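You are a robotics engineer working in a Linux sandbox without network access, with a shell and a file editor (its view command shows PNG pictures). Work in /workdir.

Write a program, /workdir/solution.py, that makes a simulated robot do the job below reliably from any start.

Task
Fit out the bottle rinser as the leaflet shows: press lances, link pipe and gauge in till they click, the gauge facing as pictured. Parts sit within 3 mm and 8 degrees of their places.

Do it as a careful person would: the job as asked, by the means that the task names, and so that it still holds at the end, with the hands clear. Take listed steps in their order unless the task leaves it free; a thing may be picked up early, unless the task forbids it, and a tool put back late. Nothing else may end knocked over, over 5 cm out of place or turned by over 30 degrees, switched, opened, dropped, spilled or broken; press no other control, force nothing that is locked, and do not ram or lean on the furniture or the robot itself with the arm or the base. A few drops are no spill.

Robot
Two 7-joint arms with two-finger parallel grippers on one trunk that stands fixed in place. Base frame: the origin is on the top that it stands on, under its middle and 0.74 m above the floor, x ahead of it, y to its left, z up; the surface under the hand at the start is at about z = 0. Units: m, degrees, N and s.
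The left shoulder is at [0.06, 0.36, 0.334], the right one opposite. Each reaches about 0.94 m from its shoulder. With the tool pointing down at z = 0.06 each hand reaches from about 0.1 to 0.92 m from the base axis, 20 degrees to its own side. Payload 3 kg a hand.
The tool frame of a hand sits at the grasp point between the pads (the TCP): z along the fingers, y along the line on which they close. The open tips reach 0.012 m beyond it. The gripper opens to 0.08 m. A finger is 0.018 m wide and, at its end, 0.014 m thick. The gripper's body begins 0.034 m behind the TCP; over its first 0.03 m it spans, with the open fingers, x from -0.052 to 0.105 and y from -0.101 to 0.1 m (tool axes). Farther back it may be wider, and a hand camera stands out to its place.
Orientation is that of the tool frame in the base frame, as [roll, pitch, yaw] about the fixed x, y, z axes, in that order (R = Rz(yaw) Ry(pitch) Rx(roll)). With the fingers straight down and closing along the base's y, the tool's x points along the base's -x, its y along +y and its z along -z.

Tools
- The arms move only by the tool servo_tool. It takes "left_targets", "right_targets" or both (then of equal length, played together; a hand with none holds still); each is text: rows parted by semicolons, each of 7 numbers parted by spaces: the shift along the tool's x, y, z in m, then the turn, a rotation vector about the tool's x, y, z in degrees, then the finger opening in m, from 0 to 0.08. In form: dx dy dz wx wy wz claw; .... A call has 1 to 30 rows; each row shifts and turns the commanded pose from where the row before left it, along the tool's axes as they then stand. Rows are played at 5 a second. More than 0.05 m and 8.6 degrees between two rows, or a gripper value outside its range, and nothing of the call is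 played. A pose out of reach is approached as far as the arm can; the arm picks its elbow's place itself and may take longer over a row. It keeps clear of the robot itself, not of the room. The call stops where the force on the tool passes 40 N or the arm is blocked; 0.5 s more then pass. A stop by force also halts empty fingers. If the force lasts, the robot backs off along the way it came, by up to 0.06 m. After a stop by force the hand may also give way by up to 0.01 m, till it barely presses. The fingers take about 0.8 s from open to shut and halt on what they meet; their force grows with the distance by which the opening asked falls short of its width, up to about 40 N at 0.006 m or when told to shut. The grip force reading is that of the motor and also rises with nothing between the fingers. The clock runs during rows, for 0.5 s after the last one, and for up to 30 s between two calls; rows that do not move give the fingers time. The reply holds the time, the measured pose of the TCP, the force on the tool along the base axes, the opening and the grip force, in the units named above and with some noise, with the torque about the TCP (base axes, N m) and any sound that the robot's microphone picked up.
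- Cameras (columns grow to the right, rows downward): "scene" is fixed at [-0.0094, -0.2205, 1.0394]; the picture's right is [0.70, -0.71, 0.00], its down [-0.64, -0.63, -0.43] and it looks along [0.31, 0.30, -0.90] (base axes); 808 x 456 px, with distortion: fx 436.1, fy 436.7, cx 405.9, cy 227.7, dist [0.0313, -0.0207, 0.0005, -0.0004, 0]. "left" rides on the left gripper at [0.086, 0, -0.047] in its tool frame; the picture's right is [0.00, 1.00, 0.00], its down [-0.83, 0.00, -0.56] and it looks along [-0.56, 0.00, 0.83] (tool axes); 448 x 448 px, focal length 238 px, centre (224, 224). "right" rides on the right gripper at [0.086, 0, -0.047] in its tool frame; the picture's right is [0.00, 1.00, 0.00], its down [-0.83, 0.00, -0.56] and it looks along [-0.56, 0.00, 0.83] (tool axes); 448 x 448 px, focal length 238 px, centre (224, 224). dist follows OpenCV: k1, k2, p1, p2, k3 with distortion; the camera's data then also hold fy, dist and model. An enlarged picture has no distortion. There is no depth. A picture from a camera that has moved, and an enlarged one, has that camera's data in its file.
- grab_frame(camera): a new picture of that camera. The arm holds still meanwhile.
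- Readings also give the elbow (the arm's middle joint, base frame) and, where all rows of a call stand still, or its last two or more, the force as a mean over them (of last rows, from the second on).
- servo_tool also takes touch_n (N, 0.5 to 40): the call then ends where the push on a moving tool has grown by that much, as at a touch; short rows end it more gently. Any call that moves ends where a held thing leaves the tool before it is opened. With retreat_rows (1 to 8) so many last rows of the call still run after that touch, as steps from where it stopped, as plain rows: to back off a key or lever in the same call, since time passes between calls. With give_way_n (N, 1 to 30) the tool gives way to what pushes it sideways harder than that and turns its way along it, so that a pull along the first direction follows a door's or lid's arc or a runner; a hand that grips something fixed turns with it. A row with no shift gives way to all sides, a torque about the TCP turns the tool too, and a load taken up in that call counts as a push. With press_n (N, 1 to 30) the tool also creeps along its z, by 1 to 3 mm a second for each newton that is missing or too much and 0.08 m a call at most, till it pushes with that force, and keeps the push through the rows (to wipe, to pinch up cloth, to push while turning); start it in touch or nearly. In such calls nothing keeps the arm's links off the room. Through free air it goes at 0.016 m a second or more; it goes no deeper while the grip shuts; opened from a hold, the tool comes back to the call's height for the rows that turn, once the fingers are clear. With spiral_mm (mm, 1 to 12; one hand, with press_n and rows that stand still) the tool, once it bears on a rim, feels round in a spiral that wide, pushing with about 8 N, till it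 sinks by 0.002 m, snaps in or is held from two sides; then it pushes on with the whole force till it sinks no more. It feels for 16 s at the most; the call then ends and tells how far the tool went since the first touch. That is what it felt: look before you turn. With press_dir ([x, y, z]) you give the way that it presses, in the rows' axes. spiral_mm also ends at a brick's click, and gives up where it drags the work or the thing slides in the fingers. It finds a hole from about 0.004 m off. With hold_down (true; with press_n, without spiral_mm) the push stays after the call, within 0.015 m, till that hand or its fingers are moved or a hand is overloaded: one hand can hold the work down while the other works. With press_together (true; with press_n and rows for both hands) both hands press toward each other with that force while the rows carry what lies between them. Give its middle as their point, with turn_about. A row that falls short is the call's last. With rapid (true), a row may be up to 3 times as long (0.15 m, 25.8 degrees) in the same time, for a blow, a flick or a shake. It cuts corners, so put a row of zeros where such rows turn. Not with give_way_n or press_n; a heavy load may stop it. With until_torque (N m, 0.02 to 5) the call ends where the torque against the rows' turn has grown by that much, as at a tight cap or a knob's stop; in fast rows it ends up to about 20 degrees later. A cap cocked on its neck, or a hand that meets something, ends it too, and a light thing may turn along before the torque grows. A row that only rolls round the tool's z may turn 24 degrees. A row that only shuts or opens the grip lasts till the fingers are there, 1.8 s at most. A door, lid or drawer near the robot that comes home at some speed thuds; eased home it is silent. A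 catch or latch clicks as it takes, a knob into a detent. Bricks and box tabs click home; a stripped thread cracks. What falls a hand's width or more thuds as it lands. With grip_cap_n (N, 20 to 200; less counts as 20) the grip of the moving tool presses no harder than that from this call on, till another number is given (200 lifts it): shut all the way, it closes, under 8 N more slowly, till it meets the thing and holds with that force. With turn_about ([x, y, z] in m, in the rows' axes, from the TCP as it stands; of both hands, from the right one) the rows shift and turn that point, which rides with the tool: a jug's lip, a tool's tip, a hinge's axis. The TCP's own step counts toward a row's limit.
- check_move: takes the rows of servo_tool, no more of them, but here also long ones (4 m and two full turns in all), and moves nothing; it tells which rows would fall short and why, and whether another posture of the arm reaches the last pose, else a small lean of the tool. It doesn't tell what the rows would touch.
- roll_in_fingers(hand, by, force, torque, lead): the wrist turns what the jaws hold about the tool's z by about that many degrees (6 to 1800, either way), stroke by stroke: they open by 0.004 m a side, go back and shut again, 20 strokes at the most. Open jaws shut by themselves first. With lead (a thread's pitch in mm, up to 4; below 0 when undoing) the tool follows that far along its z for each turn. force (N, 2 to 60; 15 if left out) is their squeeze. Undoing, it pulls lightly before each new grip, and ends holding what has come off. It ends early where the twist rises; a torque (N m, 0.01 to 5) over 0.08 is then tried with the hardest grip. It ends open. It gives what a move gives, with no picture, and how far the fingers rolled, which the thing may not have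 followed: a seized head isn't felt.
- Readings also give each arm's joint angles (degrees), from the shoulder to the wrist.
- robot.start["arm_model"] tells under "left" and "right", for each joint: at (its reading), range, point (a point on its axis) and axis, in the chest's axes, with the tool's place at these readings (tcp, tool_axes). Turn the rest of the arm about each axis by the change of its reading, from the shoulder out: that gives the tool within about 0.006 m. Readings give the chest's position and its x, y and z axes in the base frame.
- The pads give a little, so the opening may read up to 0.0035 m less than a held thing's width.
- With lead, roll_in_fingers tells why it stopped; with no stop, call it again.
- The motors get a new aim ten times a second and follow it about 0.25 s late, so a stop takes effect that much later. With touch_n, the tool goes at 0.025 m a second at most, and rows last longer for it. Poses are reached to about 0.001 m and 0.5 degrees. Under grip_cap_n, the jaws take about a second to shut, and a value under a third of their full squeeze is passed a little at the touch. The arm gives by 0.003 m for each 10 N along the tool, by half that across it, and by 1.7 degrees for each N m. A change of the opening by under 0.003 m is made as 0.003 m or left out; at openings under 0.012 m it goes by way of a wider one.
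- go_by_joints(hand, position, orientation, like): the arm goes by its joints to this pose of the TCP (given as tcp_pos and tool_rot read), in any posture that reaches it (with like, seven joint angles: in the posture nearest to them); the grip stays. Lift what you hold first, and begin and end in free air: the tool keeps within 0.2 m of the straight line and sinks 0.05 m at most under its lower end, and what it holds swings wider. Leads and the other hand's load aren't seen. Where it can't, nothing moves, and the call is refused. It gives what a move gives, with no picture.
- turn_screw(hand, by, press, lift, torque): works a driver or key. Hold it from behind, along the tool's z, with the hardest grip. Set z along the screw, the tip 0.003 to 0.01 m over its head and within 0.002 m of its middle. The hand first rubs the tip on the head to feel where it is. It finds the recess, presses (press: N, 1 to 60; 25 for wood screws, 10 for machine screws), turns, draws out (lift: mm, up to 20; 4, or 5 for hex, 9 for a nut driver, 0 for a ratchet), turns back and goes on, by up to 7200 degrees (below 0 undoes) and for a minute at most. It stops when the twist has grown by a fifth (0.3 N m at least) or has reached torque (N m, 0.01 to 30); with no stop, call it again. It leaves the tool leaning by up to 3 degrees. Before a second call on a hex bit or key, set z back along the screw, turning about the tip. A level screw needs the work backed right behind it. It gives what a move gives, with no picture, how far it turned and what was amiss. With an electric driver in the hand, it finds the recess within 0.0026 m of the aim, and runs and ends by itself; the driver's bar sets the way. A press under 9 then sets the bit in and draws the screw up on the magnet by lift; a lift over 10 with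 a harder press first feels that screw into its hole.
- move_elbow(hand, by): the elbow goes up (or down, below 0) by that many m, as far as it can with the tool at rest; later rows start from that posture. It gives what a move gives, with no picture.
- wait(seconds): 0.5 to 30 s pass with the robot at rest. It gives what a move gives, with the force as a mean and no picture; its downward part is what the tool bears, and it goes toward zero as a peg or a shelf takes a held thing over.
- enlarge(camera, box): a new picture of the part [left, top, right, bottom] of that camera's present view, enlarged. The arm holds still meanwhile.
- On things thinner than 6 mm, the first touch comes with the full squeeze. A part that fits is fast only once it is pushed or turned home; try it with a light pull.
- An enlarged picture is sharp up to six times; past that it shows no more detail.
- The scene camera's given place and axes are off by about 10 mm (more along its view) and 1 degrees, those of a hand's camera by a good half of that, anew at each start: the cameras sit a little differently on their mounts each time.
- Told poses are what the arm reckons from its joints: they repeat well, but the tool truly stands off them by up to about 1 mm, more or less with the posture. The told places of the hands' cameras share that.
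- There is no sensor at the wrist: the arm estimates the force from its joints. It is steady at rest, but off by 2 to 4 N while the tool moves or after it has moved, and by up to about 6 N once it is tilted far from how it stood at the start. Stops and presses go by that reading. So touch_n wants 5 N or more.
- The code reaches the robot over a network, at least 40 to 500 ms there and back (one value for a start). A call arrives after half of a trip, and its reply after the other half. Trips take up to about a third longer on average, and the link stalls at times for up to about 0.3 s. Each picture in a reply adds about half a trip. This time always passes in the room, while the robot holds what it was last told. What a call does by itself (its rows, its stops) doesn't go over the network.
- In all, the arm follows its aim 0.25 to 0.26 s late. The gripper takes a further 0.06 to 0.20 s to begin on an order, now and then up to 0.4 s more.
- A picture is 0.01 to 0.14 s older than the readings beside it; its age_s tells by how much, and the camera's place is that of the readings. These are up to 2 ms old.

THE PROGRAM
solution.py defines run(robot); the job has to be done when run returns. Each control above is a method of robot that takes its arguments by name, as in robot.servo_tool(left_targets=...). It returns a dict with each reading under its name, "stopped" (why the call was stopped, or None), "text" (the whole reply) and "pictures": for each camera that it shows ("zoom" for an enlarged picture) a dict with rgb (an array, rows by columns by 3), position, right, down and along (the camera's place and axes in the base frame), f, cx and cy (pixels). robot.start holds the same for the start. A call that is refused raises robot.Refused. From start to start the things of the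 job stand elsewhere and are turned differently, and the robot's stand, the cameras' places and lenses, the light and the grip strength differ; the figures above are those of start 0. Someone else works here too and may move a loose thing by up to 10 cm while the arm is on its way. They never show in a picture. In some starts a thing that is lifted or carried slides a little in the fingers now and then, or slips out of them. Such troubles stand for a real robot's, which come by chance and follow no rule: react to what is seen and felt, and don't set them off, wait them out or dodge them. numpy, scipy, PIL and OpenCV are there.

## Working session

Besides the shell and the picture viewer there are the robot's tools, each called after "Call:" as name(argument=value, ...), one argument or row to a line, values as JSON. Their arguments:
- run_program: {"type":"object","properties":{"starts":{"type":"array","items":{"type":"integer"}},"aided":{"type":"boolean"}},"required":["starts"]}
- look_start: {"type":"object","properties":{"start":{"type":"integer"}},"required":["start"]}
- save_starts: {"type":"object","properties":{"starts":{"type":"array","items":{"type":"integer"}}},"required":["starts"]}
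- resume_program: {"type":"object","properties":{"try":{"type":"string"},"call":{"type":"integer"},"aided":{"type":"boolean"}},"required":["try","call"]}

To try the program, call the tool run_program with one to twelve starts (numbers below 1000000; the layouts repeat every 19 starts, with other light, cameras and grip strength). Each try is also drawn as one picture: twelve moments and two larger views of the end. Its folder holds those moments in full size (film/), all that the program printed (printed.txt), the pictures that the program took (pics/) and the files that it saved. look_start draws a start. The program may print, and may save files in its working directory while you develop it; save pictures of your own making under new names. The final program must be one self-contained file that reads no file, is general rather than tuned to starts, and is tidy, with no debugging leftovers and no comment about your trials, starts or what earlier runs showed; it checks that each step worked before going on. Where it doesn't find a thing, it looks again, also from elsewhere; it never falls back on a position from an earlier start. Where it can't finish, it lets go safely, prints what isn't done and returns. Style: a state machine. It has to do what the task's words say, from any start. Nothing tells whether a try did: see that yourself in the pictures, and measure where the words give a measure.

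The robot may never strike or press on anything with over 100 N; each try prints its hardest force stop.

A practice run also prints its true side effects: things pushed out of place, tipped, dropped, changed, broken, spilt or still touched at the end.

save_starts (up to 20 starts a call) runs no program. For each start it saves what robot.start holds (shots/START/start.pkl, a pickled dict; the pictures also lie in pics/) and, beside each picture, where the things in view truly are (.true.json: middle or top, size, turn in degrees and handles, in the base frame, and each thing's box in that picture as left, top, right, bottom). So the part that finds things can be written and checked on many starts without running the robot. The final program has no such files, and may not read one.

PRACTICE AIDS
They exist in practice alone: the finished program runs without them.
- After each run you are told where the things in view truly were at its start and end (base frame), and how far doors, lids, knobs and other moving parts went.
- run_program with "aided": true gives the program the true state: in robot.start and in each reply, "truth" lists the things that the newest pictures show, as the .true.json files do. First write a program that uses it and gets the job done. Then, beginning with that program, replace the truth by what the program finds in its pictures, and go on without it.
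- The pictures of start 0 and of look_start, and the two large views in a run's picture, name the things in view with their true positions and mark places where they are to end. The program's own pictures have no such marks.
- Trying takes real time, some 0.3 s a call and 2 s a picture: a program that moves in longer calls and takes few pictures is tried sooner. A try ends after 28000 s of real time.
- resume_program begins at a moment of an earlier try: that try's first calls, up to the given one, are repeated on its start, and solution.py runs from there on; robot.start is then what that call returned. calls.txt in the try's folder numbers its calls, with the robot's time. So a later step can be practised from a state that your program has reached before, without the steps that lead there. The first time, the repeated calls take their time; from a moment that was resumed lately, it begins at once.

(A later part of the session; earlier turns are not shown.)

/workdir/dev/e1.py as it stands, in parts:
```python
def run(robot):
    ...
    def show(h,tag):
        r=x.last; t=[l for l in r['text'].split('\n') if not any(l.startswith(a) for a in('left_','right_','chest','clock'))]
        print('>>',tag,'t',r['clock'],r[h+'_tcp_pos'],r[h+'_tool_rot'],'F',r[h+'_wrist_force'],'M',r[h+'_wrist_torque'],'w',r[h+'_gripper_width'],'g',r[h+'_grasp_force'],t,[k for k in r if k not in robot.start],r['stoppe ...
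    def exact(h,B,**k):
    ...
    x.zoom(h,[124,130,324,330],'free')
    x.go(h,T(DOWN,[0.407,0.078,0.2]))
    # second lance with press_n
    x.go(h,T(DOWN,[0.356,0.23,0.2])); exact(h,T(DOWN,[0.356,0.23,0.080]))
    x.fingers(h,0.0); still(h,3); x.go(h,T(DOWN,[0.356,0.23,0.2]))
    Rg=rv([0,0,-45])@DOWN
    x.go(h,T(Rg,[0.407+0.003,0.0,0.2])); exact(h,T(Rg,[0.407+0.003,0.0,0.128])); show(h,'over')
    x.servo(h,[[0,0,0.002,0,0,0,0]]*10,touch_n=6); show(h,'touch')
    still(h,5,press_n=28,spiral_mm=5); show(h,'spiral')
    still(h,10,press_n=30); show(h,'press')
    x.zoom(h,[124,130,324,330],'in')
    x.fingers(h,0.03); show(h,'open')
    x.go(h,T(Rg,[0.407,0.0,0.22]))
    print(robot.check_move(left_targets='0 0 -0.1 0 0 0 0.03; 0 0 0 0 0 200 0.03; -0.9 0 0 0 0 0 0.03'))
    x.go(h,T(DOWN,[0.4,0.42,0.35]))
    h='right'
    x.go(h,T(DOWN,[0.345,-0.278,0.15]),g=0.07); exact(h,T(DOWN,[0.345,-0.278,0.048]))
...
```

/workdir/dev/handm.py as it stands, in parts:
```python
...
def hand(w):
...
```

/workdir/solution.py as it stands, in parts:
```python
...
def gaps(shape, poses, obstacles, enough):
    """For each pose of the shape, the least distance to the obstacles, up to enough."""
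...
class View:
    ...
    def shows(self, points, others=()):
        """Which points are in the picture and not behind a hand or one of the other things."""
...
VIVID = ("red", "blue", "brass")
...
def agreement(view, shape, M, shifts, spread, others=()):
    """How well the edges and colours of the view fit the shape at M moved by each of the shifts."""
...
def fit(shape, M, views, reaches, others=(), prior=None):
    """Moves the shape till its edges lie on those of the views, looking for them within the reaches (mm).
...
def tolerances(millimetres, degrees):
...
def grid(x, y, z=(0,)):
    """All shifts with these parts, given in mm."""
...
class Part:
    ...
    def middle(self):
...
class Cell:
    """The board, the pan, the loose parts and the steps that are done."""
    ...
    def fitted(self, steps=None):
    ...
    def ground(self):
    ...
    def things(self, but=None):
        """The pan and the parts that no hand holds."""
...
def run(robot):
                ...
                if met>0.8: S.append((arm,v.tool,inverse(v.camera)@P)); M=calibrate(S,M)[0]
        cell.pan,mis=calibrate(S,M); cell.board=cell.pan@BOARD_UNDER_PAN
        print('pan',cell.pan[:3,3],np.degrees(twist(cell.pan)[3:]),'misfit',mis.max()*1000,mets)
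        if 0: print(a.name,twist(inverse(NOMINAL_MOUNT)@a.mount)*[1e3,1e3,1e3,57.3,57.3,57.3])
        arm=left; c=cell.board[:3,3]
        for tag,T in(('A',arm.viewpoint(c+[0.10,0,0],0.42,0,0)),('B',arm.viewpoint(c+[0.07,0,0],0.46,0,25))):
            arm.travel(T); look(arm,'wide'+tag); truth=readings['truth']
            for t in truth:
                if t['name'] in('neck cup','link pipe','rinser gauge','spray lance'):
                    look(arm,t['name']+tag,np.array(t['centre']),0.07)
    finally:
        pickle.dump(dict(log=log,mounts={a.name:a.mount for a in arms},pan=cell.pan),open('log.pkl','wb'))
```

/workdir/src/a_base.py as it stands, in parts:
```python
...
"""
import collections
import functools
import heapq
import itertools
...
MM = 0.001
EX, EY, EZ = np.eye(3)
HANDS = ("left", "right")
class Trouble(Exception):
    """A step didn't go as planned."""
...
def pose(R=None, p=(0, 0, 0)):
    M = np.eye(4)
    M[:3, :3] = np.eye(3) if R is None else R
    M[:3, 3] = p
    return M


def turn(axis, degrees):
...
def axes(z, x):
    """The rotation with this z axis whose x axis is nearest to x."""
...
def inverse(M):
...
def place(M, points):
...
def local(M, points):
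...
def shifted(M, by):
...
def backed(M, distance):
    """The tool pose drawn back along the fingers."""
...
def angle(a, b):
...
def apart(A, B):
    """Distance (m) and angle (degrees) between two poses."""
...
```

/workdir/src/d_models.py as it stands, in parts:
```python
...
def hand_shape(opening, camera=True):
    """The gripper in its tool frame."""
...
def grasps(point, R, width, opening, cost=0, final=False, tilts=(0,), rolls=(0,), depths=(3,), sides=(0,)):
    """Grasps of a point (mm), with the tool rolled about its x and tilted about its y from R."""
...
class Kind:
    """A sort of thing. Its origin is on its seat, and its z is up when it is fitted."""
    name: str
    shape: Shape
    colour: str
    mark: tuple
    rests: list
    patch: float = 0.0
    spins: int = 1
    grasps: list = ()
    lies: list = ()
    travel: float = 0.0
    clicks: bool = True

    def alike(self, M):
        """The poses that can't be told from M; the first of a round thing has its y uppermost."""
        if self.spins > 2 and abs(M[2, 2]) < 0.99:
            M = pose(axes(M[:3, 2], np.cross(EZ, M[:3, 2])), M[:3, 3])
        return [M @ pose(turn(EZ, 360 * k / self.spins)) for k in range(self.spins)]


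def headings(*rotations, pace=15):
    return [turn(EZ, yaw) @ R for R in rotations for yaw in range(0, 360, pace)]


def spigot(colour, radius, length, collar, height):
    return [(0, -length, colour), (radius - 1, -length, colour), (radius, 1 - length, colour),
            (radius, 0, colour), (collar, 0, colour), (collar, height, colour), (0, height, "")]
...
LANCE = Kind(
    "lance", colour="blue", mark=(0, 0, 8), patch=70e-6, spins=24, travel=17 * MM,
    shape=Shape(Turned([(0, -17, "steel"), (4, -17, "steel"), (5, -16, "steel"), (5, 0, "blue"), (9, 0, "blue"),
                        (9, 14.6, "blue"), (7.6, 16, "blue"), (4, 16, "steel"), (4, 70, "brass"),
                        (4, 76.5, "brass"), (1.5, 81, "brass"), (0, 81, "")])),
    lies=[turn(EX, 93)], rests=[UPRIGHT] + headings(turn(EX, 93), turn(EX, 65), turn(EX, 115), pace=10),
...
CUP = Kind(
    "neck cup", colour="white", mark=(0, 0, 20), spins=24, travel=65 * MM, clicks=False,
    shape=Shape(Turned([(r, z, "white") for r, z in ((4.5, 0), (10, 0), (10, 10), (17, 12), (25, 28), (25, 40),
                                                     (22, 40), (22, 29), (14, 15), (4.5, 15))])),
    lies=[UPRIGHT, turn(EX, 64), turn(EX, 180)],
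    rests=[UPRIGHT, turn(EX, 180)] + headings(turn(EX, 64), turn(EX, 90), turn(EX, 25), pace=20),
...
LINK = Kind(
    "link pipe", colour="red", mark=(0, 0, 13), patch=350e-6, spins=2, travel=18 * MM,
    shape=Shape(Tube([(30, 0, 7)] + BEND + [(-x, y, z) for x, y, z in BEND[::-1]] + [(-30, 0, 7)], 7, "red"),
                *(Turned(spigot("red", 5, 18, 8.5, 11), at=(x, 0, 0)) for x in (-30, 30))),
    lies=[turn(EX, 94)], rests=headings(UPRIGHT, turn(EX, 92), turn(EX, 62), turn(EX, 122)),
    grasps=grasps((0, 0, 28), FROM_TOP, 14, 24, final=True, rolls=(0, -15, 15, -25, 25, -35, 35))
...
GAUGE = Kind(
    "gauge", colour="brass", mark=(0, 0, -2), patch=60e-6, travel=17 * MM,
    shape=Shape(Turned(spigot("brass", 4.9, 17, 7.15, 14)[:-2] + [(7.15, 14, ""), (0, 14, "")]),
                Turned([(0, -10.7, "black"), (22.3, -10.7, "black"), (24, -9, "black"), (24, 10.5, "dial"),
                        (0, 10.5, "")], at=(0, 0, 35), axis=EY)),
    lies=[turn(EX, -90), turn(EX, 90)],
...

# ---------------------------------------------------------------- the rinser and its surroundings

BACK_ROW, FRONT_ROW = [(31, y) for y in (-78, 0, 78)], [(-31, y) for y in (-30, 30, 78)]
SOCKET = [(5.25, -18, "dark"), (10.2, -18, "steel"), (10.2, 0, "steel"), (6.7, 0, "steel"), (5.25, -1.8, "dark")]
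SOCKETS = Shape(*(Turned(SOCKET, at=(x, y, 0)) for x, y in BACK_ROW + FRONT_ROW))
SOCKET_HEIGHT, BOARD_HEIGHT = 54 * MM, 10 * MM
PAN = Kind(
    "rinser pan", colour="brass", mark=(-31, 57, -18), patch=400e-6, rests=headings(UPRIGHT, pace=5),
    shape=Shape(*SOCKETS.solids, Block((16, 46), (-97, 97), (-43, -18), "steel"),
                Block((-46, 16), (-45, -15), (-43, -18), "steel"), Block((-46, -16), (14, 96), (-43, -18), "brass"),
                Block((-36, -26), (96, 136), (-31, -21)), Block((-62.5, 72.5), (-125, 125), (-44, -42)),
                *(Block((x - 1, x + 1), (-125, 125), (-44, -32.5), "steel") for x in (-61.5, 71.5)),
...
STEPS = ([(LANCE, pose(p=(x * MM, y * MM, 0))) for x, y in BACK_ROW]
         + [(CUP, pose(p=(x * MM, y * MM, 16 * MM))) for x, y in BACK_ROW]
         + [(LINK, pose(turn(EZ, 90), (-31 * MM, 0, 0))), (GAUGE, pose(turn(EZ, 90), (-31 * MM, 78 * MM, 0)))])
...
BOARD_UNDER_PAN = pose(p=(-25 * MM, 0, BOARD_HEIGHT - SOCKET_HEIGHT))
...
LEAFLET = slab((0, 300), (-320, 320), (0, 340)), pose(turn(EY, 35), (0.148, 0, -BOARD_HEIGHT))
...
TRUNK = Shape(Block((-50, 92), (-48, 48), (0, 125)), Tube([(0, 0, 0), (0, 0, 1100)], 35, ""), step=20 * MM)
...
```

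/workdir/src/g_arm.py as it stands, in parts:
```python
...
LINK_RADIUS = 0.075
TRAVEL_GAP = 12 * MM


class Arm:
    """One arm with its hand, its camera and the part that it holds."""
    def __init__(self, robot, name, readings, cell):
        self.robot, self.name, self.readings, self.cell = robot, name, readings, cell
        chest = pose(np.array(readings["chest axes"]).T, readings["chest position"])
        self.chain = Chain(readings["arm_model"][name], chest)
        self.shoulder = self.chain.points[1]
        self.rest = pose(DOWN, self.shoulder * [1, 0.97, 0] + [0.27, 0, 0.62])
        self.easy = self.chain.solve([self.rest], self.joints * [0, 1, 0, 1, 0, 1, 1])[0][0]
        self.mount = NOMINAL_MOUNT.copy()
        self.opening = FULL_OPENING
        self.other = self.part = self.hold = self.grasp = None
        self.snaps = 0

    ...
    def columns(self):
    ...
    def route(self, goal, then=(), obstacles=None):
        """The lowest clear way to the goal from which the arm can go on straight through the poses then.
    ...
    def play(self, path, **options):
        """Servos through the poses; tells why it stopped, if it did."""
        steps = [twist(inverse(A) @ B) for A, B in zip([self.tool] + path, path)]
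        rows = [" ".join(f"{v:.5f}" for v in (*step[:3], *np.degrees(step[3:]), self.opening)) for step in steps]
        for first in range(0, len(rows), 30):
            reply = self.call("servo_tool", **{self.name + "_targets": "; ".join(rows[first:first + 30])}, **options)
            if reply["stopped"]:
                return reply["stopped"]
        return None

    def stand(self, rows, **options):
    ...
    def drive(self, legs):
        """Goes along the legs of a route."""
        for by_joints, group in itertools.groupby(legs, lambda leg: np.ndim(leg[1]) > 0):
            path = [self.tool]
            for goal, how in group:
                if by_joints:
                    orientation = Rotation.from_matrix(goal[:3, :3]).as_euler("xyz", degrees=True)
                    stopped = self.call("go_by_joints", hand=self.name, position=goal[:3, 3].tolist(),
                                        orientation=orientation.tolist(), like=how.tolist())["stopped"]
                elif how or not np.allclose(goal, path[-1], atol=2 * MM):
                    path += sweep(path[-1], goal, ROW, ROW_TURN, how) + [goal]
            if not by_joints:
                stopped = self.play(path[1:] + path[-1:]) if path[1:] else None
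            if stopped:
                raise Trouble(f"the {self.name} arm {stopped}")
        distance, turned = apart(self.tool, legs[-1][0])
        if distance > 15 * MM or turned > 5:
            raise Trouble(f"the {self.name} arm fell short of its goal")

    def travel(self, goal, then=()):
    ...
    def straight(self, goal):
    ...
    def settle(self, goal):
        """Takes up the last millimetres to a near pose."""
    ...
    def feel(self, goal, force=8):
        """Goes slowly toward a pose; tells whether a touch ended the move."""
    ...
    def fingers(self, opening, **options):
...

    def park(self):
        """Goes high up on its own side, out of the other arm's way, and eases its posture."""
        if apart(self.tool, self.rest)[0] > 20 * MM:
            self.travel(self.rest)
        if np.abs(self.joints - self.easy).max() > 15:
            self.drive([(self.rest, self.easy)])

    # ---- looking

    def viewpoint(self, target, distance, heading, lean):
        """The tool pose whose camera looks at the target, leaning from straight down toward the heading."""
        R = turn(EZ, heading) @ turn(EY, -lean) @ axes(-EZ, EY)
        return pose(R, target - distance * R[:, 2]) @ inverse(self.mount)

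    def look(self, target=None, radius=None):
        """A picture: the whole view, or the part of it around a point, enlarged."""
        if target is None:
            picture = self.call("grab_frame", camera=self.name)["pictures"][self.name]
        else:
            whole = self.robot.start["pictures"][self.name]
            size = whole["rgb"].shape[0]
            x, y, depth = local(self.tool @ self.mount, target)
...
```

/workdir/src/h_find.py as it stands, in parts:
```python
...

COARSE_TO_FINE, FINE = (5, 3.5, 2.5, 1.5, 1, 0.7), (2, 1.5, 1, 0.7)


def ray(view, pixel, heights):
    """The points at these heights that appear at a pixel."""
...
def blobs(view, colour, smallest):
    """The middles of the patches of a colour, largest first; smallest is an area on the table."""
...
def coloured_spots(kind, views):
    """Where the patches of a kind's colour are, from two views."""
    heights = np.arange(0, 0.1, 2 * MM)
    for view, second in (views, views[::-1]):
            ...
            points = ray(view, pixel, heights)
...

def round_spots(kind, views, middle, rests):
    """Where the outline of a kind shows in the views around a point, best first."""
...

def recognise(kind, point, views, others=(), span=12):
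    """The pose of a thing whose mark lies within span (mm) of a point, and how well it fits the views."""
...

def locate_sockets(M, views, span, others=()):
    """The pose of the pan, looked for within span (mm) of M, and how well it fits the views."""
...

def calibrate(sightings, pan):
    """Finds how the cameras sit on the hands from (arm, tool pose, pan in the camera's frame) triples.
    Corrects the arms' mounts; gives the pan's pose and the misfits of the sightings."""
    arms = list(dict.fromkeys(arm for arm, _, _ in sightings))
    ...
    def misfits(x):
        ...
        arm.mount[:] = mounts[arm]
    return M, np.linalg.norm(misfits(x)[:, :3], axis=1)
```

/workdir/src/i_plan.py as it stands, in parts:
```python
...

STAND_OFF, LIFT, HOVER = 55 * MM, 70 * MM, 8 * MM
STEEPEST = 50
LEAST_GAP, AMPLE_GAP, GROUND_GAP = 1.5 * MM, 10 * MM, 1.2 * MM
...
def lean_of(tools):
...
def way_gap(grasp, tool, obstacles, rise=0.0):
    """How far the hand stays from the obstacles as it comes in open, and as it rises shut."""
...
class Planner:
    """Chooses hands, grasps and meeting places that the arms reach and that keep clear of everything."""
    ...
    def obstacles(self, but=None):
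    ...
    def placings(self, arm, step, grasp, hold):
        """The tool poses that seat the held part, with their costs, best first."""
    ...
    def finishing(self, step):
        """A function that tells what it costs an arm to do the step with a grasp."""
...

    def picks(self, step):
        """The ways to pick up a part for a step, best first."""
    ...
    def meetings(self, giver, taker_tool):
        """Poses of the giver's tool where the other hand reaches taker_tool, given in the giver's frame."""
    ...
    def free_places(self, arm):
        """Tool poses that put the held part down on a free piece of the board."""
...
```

```bash
cd /workdir && python - <<'E'
s=open('src/a_base.py').read()
s=s.replace("import collections\n","import collections\nimport enum\n")
open('src/a_base.py','w').write(s)

s=open('src/d_models.py').read()
s=s.replace("    clicks: bool = True\n","    clicks: int = 1\n    grip: float = 200\n")
s=s.replace("travel=65 * MM, clicks=False,","travel=65 * MM, clicks=0, grip=20,")
open('src/d_models.py','w').write(s)

s=open('src/g_arm.py').read()
s=s.replace("TRAVEL_GAP = 12 * MM\n","TRAVEL_GAP = 12 * MM\nSTAND_OFF, LIFT, HOVER = 55 * MM, 70 * MM, 8 * MM\n")
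s=s.replace("self.other = self.part = self.hold = self.grasp = None","self.other = self.part = self.hold = self.grasp = self.way_out = None")
s=s.replace('''    # ---- looking
''','''    # ---- gripping

    @property
    def grips(self):
        return abs(self.width - self.grasp.width) < 4.5 * MM

    def take(self, part, M, grasp, tool):
        """Comes in along the fingers and grips the part that is at M."""
        self.grasp, self.way_out = grasp, backed(tool, STAND_OFF)
        self.settle(self.way_out)
        if self.feel(tool):
            raise Trouble(f"the {self.name} hand touched something on its way to the {part.kind.name}")
        self.settle(tool)
        self.fingers(0, grip_cap_n=part.kind.grip)
        if not self.grips:
            raise Trouble(f"the {self.name} hand missed the {part.kind.name}")
        self.part, self.hold, self.way_out = part, inverse(self.tool) @ M, None
        self.hold[1, 3] -= (self.hold @ grasp.tool)[1, 3]

    def leave(self):
        """Goes back out of a narrow place."""
        way_out, self.way_out = self.way_out, None
        if way_out is not None:
            self.straight(way_out)

    def let_go(self):
        self.part, self.way_out = None, backed(self.tool, STAND_OFF)
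        self.fingers(self.grasp.opening)
        self.leave()

    def press(self, force, rows=10, **options):
        """Pushes straight down."""
        return self.stand(rows, press_n=force, press_dir=(-self.tool[2, :3]).tolist(), **options)

    # ---- looking
''')
open('src/g_arm.py','w').write(s)

s=open('src/i_plan.py').read()
s=s.replace("STAND_OFF, LIFT, HOVER = 55 * MM, 70 * MM, 8 * MM\n","")
open('src/i_plan.py','w').write(s)

s=open('src/h_find.py').read()
s=s.replace("heights = np.arange(0, 0.1, 2 * MM)","heights = np.arange(0, 0.14, 2 * MM)")
s=s.replace("COARSE_TO_FINE, FINE = (5, 3.5, 2.5, 1.5, 1, 0.7), (2, 1.5, 1, 0.7)\n","COARSE_TO_FINE, FINE = (5, 3.5, 2.5, 1.5, 1, 0.7), (2, 1.5, 1, 0.7)\nLIKELY, SURE = 0.45, 0.62\n")
s=s.replace('''def locate_sockets(''','''def refit(shape, M, views, others, millimetres, degrees, frame=None):
    """Fits a shape that is expected at M, give or take so much along and about the frame's axes."""
    frame = pose(p=place(M, shape.middle)) if frame is None else frame
    prior = M, frame, tolerances(millimetres * np.ones(3), degrees * np.ones(3))
    return max((fit(shape, M, views, reaches, others, prior) for reaches in (FINE, COARSE_TO_FINE)),
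               key=lambda found: found[1])


def candidates(kind, views, cell, barred, thorough):
    """Parts of a kind that the wide views seem to show, best first."""
    if kind.colour in VIVID:
        spots = coloured_spots(kind, views)
    else:
        rests = kind.rests[::3] if thorough else kind.rests[:1]
        spots = [point for _, point in round_spots(kind, views, cell.board[:3, 3], rests)]
    tried, found = [], []
    for point in spots:
        if (np.all(np.abs(local(cell.board, point)[:2]) < (0.3, 0.48)) and len(tried) < cell.missing(kind) + 4
                and all(np.linalg.norm(point - other) > 0.025 for other in tried)
                and all(shape.distance(local(M, point)) > 5 * MM for shape, M in barred)):
            tried.append(point)
            found.append(recognise(kind, point, views, cell.things(), 12 if kind.colour in VIVID else 16))
    found.sort(key=lambda one: -one[1])
    return [Part(kind, M) for M, score in found[:cell.missing(kind) + 1] if score > LIKELY]


def survey(arm, cell, side, heading, thorough):
    """Looks over the board from two places; forgets the parts that are gone and finds the missing ones."""
    stations = [arm.viewpoint(place(cell.board, (ahead, side, 0)), distance, heading, lean)
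                for ahead, distance, lean in ((0.07, 0.46, 25), (0.1, 0.42, 0))]
    views = []
    for station in stations:
        arm.travel(station)
        views.append(arm.look())
    for part in list(cell.loose):
        seeing = [view for view in views if view.shows(part.middle[None], cell.things(part))[0]]
        if seeing and fit(*part.body, seeing, FINE, cell.things(part))[1] < LIKELY:
            cell.loose.remove(part)
    barred = cell.things() + arm.columns() + [(TRUNK, pose()), (LEAFLET[0], cell.board @ LEAFLET[1] @ pose(p=0.02 * EX))]
    parts = [part for kind in KINDS if cell.missing(kind) for part in candidates(kind, views, cell, barred, thorough)]
    for station in stations[::-1] if parts else ():
        arm.travel(station)
        for part in parts:
            part.views.append(arm.look(part.middle, 0.07))
    found = [(part.kind, *recognise(part.kind, place(part.pose, np.array(part.kind.mark) * MM), part.views,
                                    cell.things(), span=6)) for part in parts]
    for kind, M, score in sorted(found, key=lambda one: -one[2]):
        if score > SURE and cell.missing(kind) and gaps(kind.shape, [M], cell.things(), MM)[0] > -4 * MM:
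            cell.loose.append(Part(kind, kind.levelled(M)))
    cell.surveyed = True


def locate_sockets(''')
open('src/h_find.py','w').write(s)

s=open('src/d_models.py').read()
s=s.replace('''        return [M @ pose(turn(EZ, 360 * k / self.spins)) for k in range(self.spins)]
''','''        return [M @ pose(turn(EZ, 360 * k / self.spins)) for k in range(self.spins)]

    def levelled(self, M):
        """The pose set truly upright if it is nearly so."""
        if angle(M[:3, 2], EZ) > 3:
            return M
        R = axes(EZ, M[:3, 0])
        return pose(R, place(M, self.shape.middle) - R @ self.shape.middle)
''')
s=s.replace('''

# ---------------------------------------------------------------- the rinser and''','''
KINDS = LANCE, CUP, LINK, GAUGE


# ---------------------------------------------------------------- the rinser and''')
open('src/d_models.py','w').write(s)
E
cat > src/j_job.py <<'E'


# ---------------------------------------------------------------- the job

State = enum.Enum("State", "WITHDRAW FIND_PAN CALIBRATE CHOOSE SEARCH APPROACH PICK_UP CARRY PRESENT TAKE_OVER "
                           "SET_DOWN ALIGN INSERT PRESS RELEASE INSPECT RECOVER GIVE_UP END")
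PATIENCE, MOST_STATES = 10, 500


class Job:
    """The state machine. Each state is a method of the same name that returns the next state."""

    def __init__(self, robot):
        self.cell, readings = Cell(), dict(robot.start)
        self.arms = left, right = [Arm(robot, name, readings, self.cell) for name in HANDS]
        left.other, right.other = right, left
        self.planner = Planner(self.cell, self.arms)
        self.arm = right
        self.calibrated = self.searched = False
        self.step = self.pick = self.taking = self.goal = None
        self.troubles = collections.Counter()

    def run(self):
        state = State.WITHDRAW
        for count in itertools.count():
            if state is State.END:
                return
            try:
                state = getattr(self, state.name.lower())()
            except Trouble as trouble:
                print(f"{state.name.lower()}: {trouble}")
                self.troubles[self.step] += 1
                state = State.RECOVER
            if state is not State.END and (self.troubles[self.step] > PATIENCE or count > MOST_STATES):
                state = self.give_up()

    @property
    def kind(self):
        return STEPS[self.step][0]

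    def use(self, arm):
        """Makes this the working arm, with the other one out of its way."""
        self.arm = arm
        arm.other.park()

    # ---- getting ready

    def withdraw(self):
        for arm in self.arms:
            arm.park()
        return State.FIND_PAN

    def find_pan(self):
        arm, cell = self.arm, self.cell
        for side, lean in itertools.product((0, -0.2, 0.2), (0, 25)):
            arm.travel(arm.viewpoint(np.array([0.36, side, 0]), 0.45, 0, lean))
            view = arm.look()
            for pixel in blobs(view, PAN.colour, PAN.patch)[:4]:
                point = ray(view, pixel, [SOCKET_HEIGHT + PAN.mark[2] * MM])[0]
                M, score = recognise(PAN, point, [arm.look(point, 0.2)], span=16)
                if score > SURE:
                    cell.pan = pose(axes(EZ, M[:3, 0]), (*M[:2, 3], SOCKET_HEIGHT))
                    if not self.calibrated:
                        cell.board = cell.pan @ BOARD_UNDER_PAN
                    return State.CHOOSE if self.calibrated else State.CALIBRATE
        raise Trouble("the pan isn't in sight")

    def calibrate(self):
        """Shows the sockets to each camera from several sides, which tells how it sits on its hand."""
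        cell, sightings = self.cell, []
        for arm in (self.arm, self.arm.other):
            self.use(arm)
            inward, count = -np.sign(arm.shoulder[1]), 0
            for heading, lean in ((0, 0), (0, 34), (70, 34), (130, 30), (-70, 25), (35, 20), (100, 15), (-35, 30)):
                legs = count < 5 and arm.route(arm.viewpoint(cell.pan[:3, 3], 0.22, inward * heading, lean))
                if legs:
                    arm.drive(legs)
                    view = arm.look(cell.pan[:3, 3], 0.11)
                    M, score = locate_sockets(cell.pan, [view], 12 if count else 20)
                    if score > 0.75:
                        sightings.append((arm, view.tool, inverse(view.camera) @ M))
                        cell.pan, count = fit_mounts(sightings, cell.pan), count + 1
            if count < 3:
                cell.pan = None
                raise Trouble(f"the {arm.name} camera doesn't find the sockets")
        cell.board, self.calibrated = cell.pan @ BOARD_UNDER_PAN, True
        return State.CHOOSE

    def choose(self):
        self.step = min(set(range(len(STEPS))) - self.cell.done, default=None)
        if self.arm.part:
            return State.CARRY
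        if self.step is None:
            return State.INSPECT
        if self.searched and any(part.kind is self.kind for part in self.cell.loose):
            return State.APPROACH
        return State.SEARCH

    def search(self):
        """Surveys the board, and then looks from further places as long as a part is missing."""
        for k, (side, heading) in enumerate(((0, 0), (-0.2, 0), (0.2, 0), (0, 40), (0, -40))):
            if side:
                self.use(self.arms[side < 0])
            survey(self.arm, self.cell, side, heading, thorough=k > 0)
            if not any(self.cell.missing(kind) for kind in KINDS):
                break
        if not any(part.kind is self.kind for part in self.cell.loose):
            raise Trouble(f"no {self.kind.name} is in sight")
        self.searched = True
        return State.APPROACH

    # ---- fetching a part

    def approach(self):
        for pick in itertools.islice(self.planner.picks(self.step), 20):
            self.use(pick.arm)
            self.arm.fingers(pick.grasp.opening)
            legs = self.arm.route(backed(pick.tool, STAND_OFF), then=[pick.tool, shifted(pick.tool, LIFT * EZ)])
            if legs:
                self.pick = pick
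                self.planner.failures[pick.arm, pick.grasp] += 1
                self.arm.drive(legs)
                return State.PICK_UP
        self.cell.loose = [part for part in self.cell.loose if part.kind is not self.kind]
        raise Trouble(f"no hand gets at the {self.kind.name}")

    def pick_up(self):
        arm, pick, part, shape = self.arm, self.pick, self.pick.part, self.kind.shape
        view = arm.look(part.middle, shape.radius + 12 * MM)
        M, score = refit(shape, pick.pose, [view], self.cell.things(part), 1.5, 1.5)
        if score < SURE:
            self.cell.loose.remove(part)
            self.searched = False
            raise Trouble(f"the {self.kind.name} isn't where it was")
        part.pose = pick.pose = self.kind.levelled(M)
        tool = self.planner.adjusted(pick)
        if tool is None:
            return State.APPROACH
        arm.take(part, pick.pose, pick.grasp, tool)
        self.planner.failures[pick.arm, pick.grasp] -= 1
        self.cell.loose.remove(part)
        arm.way_out = shifted(arm.tool, LIFT * EZ)
        arm.leave()
        return State.CARRY

    def examine(self, arm, view=None):
        """Sees how the part sits in the fingers; tells whether it has slid."""
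        shape, expected = arm.part.kind.shape, arm.tool @ arm.hold
        if not arm.grips:
            raise Trouble(f"the {arm.part.kind.name} has slipped out")
        view = view or arm.look(place(expected, shape.middle), shape.radius + 12 * MM)
        M, score = locate_in_hand(shape, expected, view)
        if score < LIKELY:
            raise Trouble(f"the {arm.part.kind.name} doesn't show in the fingers")
        arm.hold = inverse(arm.tool) @ M
        distance, turned = apart(M, expected)
        return distance > 3 * MM or turned > 4

    def carry(self):
        arm = self.arm
        self.examine(arm)
        if arm.part.kind is not self.kind:
            return State.SET_DOWN
        for _, tool in itertools.islice(self.planner.placings(arm, self.step, arm.grasp, arm.hold), 8):
            legs = arm.route(shifted(tool, (self.kind.travel + HOVER) * EZ), then=[tool, backed(tool, STAND_OFF)])
            if legs:
                arm.drive(legs)
                return State.ALIGN
        return State.PRESENT

    def present(self):
        """Holds the part out to the other hand, and brings that one up to it."""
        giver, taker = self.arm, self.arm.other
        takings = self.planner.takings(giver, self.kind, giver.grasp, giver.hold, self.planner.finishing(self.step))
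        for grasp, M in itertools.islice(takings, 4):
            taker.park()
            taker.fingers(grasp.opening)
            for meeting in itertools.islice(self.planner.meetings(giver, M @ grasp.tool), 8):
                tool = meeting @ M @ grasp.tool
                there = [(hand_shape(giver.width), meeting), (self.kind.shape, meeting @ M)]
                legs = giver.route(meeting, then=[backed(meeting, STAND_OFF)])
                if legs and taker.route(backed(tool, STAND_OFF), [tool], self.cell.obstacles() + there):
                    self.taking = grasp, inverse(giver.hold) @ M
                    giver.drive(legs)
                    taker.travel(backed(tool, STAND_OFF), then=[tool])
                    return State.TAKE_OVER
        return State.SET_DOWN

    def take_over(self):
        giver, taker, (grasp, spin), shape = self.arm, self.arm.other, self.taking, self.kind.shape
        if self.examine(giver):
            return State.PRESENT
        M = giver.tool @ giver.hold @ spin
        view = taker.look(place(M, shape.middle), shape.radius + 12 * MM)
        M, score = refit(shape, M, [view], (), 1.5, 1.5)
        if score < LIKELY:
            raise Trouble(f"the {taker.name} camera doesn't find the {self.kind.name}")
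        taker.take(giver.part, M, grasp, M @ grasp.tool)
        self.arm = taker
        giver.let_go()
        giver.park()
        return State.CARRY

    def set_down(self):
        """Lays the part on a free piece of the board, to be picked up in a better way."""
        arm, part = self.arm, self.arm.part
        self.use(arm)
        for tool in itertools.islice(self.planner.free_places(arm), 10):
            legs = arm.route(shifted(tool, 20 * MM * EZ), then=[tool, backed(tool, STAND_OFF)])
            if legs:
                arm.drive(legs)
                arm.feel(shifted(tool, -4 * MM * EZ), force=6)
                part.pose = arm.tool @ arm.hold
                self.cell.loose.append(part)
                arm.let_go()
                return State.CHOOSE
        raise Trouble(f"there is no place to put the {part.kind.name} down")

    # ---- fitting a part

    def align(self):
        """Sees the part and the sockets in one picture and sets the part right over its place."""
        arm, cell, kind = self.arm, self.cell, self.kind
        seat = cell.seat(self.step)
        view = arm.look(seat[:3, 3] + 0.6 * kind.travel * EZ + 15 * MM * EZ, 75 * MM)
        if self.examine(arm):
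            return State.CARRY
        held = arm.tool @ arm.hold
        pan, score = refit(SOCKETS, cell.pan, [view], cell.fitted() + [(kind.shape, held)], 1, 0.3)
        if score < LIKELY:
            cell.pan = None
            raise Trouble("the sockets aren't where they were")
        seat = min(kind.alike(pan @ STEPS[self.step][1]), key=lambda M: apart(M, held)[1])
        self.goal = seat @ inverse(arm.hold)
        arm.settle(shifted(self.goal, (kind.travel + HOVER) * EZ))
        return State.INSERT

    def shortfall(self):
        """How far the part still is above its seat."""
        return self.arm.tool[2, 3] - self.goal[2, 3]

    def insert(self):
        arm = self.arm
        arm.way_out, arm.snaps = arm.tool, 0
        arm.feel(shifted(self.goal, -4 * MM * EZ), force=7)
        if self.shortfall() > 4 * MM:
            arm.press(12, rows=3, spiral_mm=5)
        if self.shortfall() > 4 * MM:
            arm.feel(shifted(pose(arm.tool[:3, :3], (*arm.tool[:2, 3], self.goal[2, 3])), -4 * MM * EZ), force=7)
        if self.shortfall() > 4 * MM or not arm.grips:
            raise Trouble(f"the {self.kind.name} doesn't go into its place")
        return State.PRESS if self.kind.clicks else State.RELEASE

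    def press(self):
        arm = self.arm
        for force in (22, 30):
            if arm.snaps < self.kind.clicks:
                arm.press(force)
        if arm.snaps < self.kind.clicks:
            arm.feel(shifted(arm.tool, -20 * MM * EZ), force=39)
        if arm.snaps < self.kind.clicks:
            raise Trouble(f"the {self.kind.name} doesn't click")
        return State.RELEASE

    def in_place(self, step, view):
        cell, shape = self.cell, STEPS[step][0].shape
        M, score = refit(shape, cell.seat(step), [view], [(PAN.shape, cell.pan)] + cell.fitted(cell.done - {step}), 2, 3)
        distance, turned = apart(M, cell.seat(step))
        return score > LIKELY and distance < 3 * MM and turned < 8

    def release(self):
        self.cell.done.add(self.step)
        self.arm.let_go()
        shape = self.kind.shape
        if not self.in_place(self.step, self.arm.look(place(self.cell.seat(self.step), shape.middle), shape.radius + 12 * MM)):
            print(f"the {self.kind.name} isn't in its place")
        return State.CHOOSE

    # ---- ending

    def inspect(self):
        for arm in self.arms:
            arm.park()
        print("The rinser is fitted out.")
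        return State.END

    def recover(self):
        """Frees the hands after a trouble, the empty one first."""
        for arm in sorted(self.arms, key=lambda a: a.part is not None):
            arm.stand(2)
            if arm.part and not arm.grips:
                arm.part, self.searched = None, False
            if not arm.part and arm.grasp:
                arm.fingers(arm.grasp.opening)
            arm.leave()
        self.use(self.arm)
        if self.cell.pan is None or not self.calibrated:
            return State.FIND_PAN
        return State.CHOOSE

    def give_up(self):
        missing = collections.Counter(kind.name for step, (kind, _) in enumerate(STEPS) if step not in self.cell.done)
        print("Not fitted: " + ", ".join(f"{count} x {name}" for name, count in missing.items()))
        return State.END


def run(robot):
    Job(robot).run()
E
python - <<'E'
s=open('/workdir/src/h_find.py').read()
s=s.replace("def calibrate(sightings, pan):","def fit_mounts(sightings, pan):").replace("Corrects the arms' mounts; gives the pan's pose and the misfits of the sightings.","Corrects the arms' mounts and gives the pan's pose.").replace("    return M, np.linalg.norm(misfits(x)[:, :3], axis=1)","    return M")
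s=s.replace('''def candidates(''','''def locate_in_hand(shape, expected, view):
    """The pose of a part between the fingers, where it may have slid or swung from the expected one."""
    best = refit(shape, expected, [view], (), (2, 0.5, 2), (3, 3, 2), view.tool)
    if best[1] < 0.75:
        shifts, trials = grid(range(-15, 16, 3), (0,), range(-15, 16, 3)) @ view.tool[:3, :3].T, []
        for swing, roll in itertools.product(range(-42, 43, 6), (0, -10, 10)):
            M = view.tool @ pose(turn(EY, swing) @ turn(EX, roll)) @ inverse(view.tool) @ expected
            score = agreement(view, shape, M, shifts, 1.5 * MM)
            trials.append((score.max(), shifted(M, shifts[score.argmax()])))
        for _, M in sorted(trials, key=lambda trial: -trial[0])[:4]:
            found = refit(shape, M, [view], (), (4, 0.7, 4), (6, 6, 3), view.tool)
            best = found if found[1] > best[1] + 0.05 else best
    return best


def candidates(''')
open('/workdir/src/h_find.py','w').write(s)
s=open('/workdir/src/i_plan.py').read()
s=s.replace('''    def picks(self, step):''','''    def adjusted(self, pick):
        """The tool pose for a pick whose part was seen anew, or None if the hand no longer fits there."""
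        for back in np.arange(0, 2.1, 0.5) * MM:
            tool = backed(pick.tool, back)
            if gaps(hand_shape(pick.grasp.opening), [tool], self.cell.ground(), GROUND_GAP)[0] >= GROUND_GAP:
                return tool if way_gap(pick.grasp, tool, self.obstacles(pick.part), LIFT) > MM else None
        return None

    def picks(self, step):''')
open('/workdir/src/i_plan.py','w').write(s)
E
cat > dev/debug.py <<'E'


# ======== development only
import pickle as _pk, time as _tm, builtins as _bi
np.set_printoptions(precision=2,suppress=True,linewidth=200)
_LOG=[]; _F=open('trace.txt','w'); _J=[]
def _p(*a): _bi.print(*a,file=_F,flush=True)
def print(*a): _bi.print(*a); _p('!!',*a)
_TN={'lance':'spray lance','neck cup':'neck cup','link pipe':'link pipe','gauge':'rinser gauge'}
def _kind(shape): return next((k for k in KINDS+(PAN,) if k.shape is shape),None)
def _err(shape,M):
    k=_kind(shape); T=[t for t in _J[0].arm.readings.get('truth') or [] if k and t['name']==_TN.get(k.name)]
    if not T: return ''
    c=place(M,shape.middle); t=min(T,key=lambda t:np.linalg.norm(c-t['centre']))
    return 'err %s tilt %.1f/%s'%(((c-t['centre'])*1000).round(1),angle(M[:3,2],EZ),t['tilt'])
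def _wrap_state(name):
    f=getattr(Job,name)
    def g(self):
        _J[:]=[self]; t=_tm.process_time(); _p('>>',name.upper(),'step',self.step,self.arm.name,'clock',self.arm.readings.get('clock'),'call',_N[0])
        try: return f(self)
        finally:
            if name=='approach' and self.pick:
                k=self.pick; _p('   pick',k.arm.name,k.part.kind.name,k.part.kind.grasps.index(k.grasp) if k.grasp in k.part.kind.grasps else -1,'w',k.grasp.width,'at',k.tool[:3,3]*1000,'lean %.0f'%lean_of(k.tool))
            if _tm.process_time()-t>8: _p('   cpu %.0f'%(_tm.process_time()-t))
    setattr(Job,name,g)
for _s in State:
    if hasattr(Job,_s.name.lower()): _wrap_state(_s.name.lower())
_N=[0]; _call=Arm.call
def _c(self,control,**a):
    r=_call(self,control,**a); _N[0]+=1
    o={k:(np.round(v,2).tolist() if k=='press_dir' else v) for k,v in a.items() if not k.endswith('_targets')}
    if control=='go_by_joints': o='joints'
    if control in('servo_tool','go_by_joints') and (o or r['stopped'] or r.get('heard')):
        _p('     call',_N[0],self.name,o,'tcp',self.tool[:3,3]*1000,'F',np.array(r[self.name+'_wrist_force']),'w %.1f'%(self.width*1000),r['stopped'] or '',r.get('heard') or '')
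    if 'spiral_mm' in a: _p('     ',r['text'][:300])
    return r
Arm.call=_c
_look=Arm.look
def _l(self,*a):
    v=_look(self,*a); p=self.readings['pictures']['zoom' if a else self.name]; v.n=len(_LOG)
    _LOG.append(dict(call=_N[0],cam=self.name,pic={k:p[k] for k in('rgb','f','cx','cy')},tool=self.tool,other=self.other.tool,w=self.width,ow=self.other.width,mount=self.mount,truth=self.readings.get('truth'),fits=[])); return v
Arm.look=_l
def _wrap_fit(name,views_at,shape_of):
    f=globals()[name]
    def g(*a,**k):
        _D[0]+=1
        try: M,s=f(*a,**k)
        finally: _D[0]-=1
        if not _D[0]:
            shape=shape_of(a); vs=a[views_at]; vs=vs if isinstance(vs,list) else [vs]; kd=_kind(shape); nm=kd.name if kd else 'sockets'
            M0=a[0] if name=='locate_sockets' else a[1]; d=''
            if np.ndim(M0)==2:
                R=vs[0].tool[:3,:3] if name=='locate_in_hand' else np.eye(3)
                d='moved %s %s'%((M[:3,3]-M0[:3,3])@R*1000,np.degrees(Rotation.from_matrix(M[:3,:3]@M0[:3,:3].T).as_rotvec())@R)
            _p('    ',name,nm,'v%s'%[v.n for v in vs],'%.2f'%s,d or place(M,shape.middle)*1000,_err(shape,M))
            for v in vs: _LOG[v.n]['fits'].append((name,nm,M,s,M0))
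        return M,s
    globals()[name]=g
_D=[0]
_wrap_fit('refit',2,lambda a:a[0]); _wrap_fit('locate_in_hand',2,lambda a:a[0]); _wrap_fit('recognise',2,lambda a:a[0].shape); _wrap_fit('locate_sockets',1,lambda a:SOCKETS)
_run=run
def run(robot):
    try: _run(robot)
    finally:
        for e in _LOG: e['pic']['rgb']=cv2.imencode('.png',e['pic']['rgb'])[1]
        _pk.dump(dict(log=_LOG,pan=_J[0].cell.pan),open('log.pkl','wb')); _p('end clock',_J[0].arm.readings.get('clock'),'calls',_N[0],'cpu',_tm.process_time())
E
cat > build.sh <<'E'
#!/bin/bash
cd /workdir; if [ "$1" = final ]; then cat src/*.py > solution.py; else cat src/*.py dev/debug.py $1 > solution.py; fi; python -m py_compile solution.py && python -m pyflakes solution.py 2>/dev/null | head; rm -rf __pycache__
E
chmod +x build.sh; ./build.sh; df -h /workdir | tail -1
```

```text
/dev/vda        252G  2.0G   80G   3% /
```

Call:
run_program(
  starts=[6],
  aided=true,
)

```text
start 6: the program ran to its end; ended at 581 s after 282 calls; force stops 0; side effects: none; picture: runs/009_start6/film.png
truly, at the start (base frame, m): neck cup middle [0.486, -0.16, 0.03], turned 1.0 degrees; neck cup middle [0.345, -0.278, 0.03], turned -42.0 degrees; neck cup middle [0.241, -0.183, 0.03], turned 26.0 degrees; spray lance middle [0.426, 0.175, 0.059], turned -90.0 degrees; spray lance middle [0.356, 0.23, 0.059], turned -90.0 degrees; spray lance middle [0.286, 0.175, 0.059], turned -90.0 degrees; link pipe middle [0.246, 0.171, 0.019], turned 98.0 degrees; rinser gauge middle [0.276, 0.017, 0.021], turned 120.0 degrees; rinser leaflet middle [0.621, 0.0, 0.133], turned -90.0 degrees; rinser pan middle [0.381, 0.006, 0.032], turned -90.0 degrees; teal work board middle [0.351, 0.0, 0.013], turned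 -90.0 degrees
truly, at the end (base frame, m): neck cup middle [0.407, -0.078, 0.09], turned 19.0 degrees; neck cup middle [0.407, 0.079, 0.09], turned -5.0 degrees; neck cup middle [0.407, 0.0, 0.09], turned 60.0 degrees; spray lance middle [0.407, 0.001, 0.085], turned -122.0 degrees; spray lance middle [0.407, 0.079, 0.085], turned -108.0 degrees; spray lance middle [0.407, -0.077, 0.085], turned -141.0 degrees; link pipe middle [0.345, 0.0, 0.064], turned -90.0 degrees; rinser gauge middle [0.345, 0.079, 0.074], turned -90.0 degrees
The rinser is fitted out.
```

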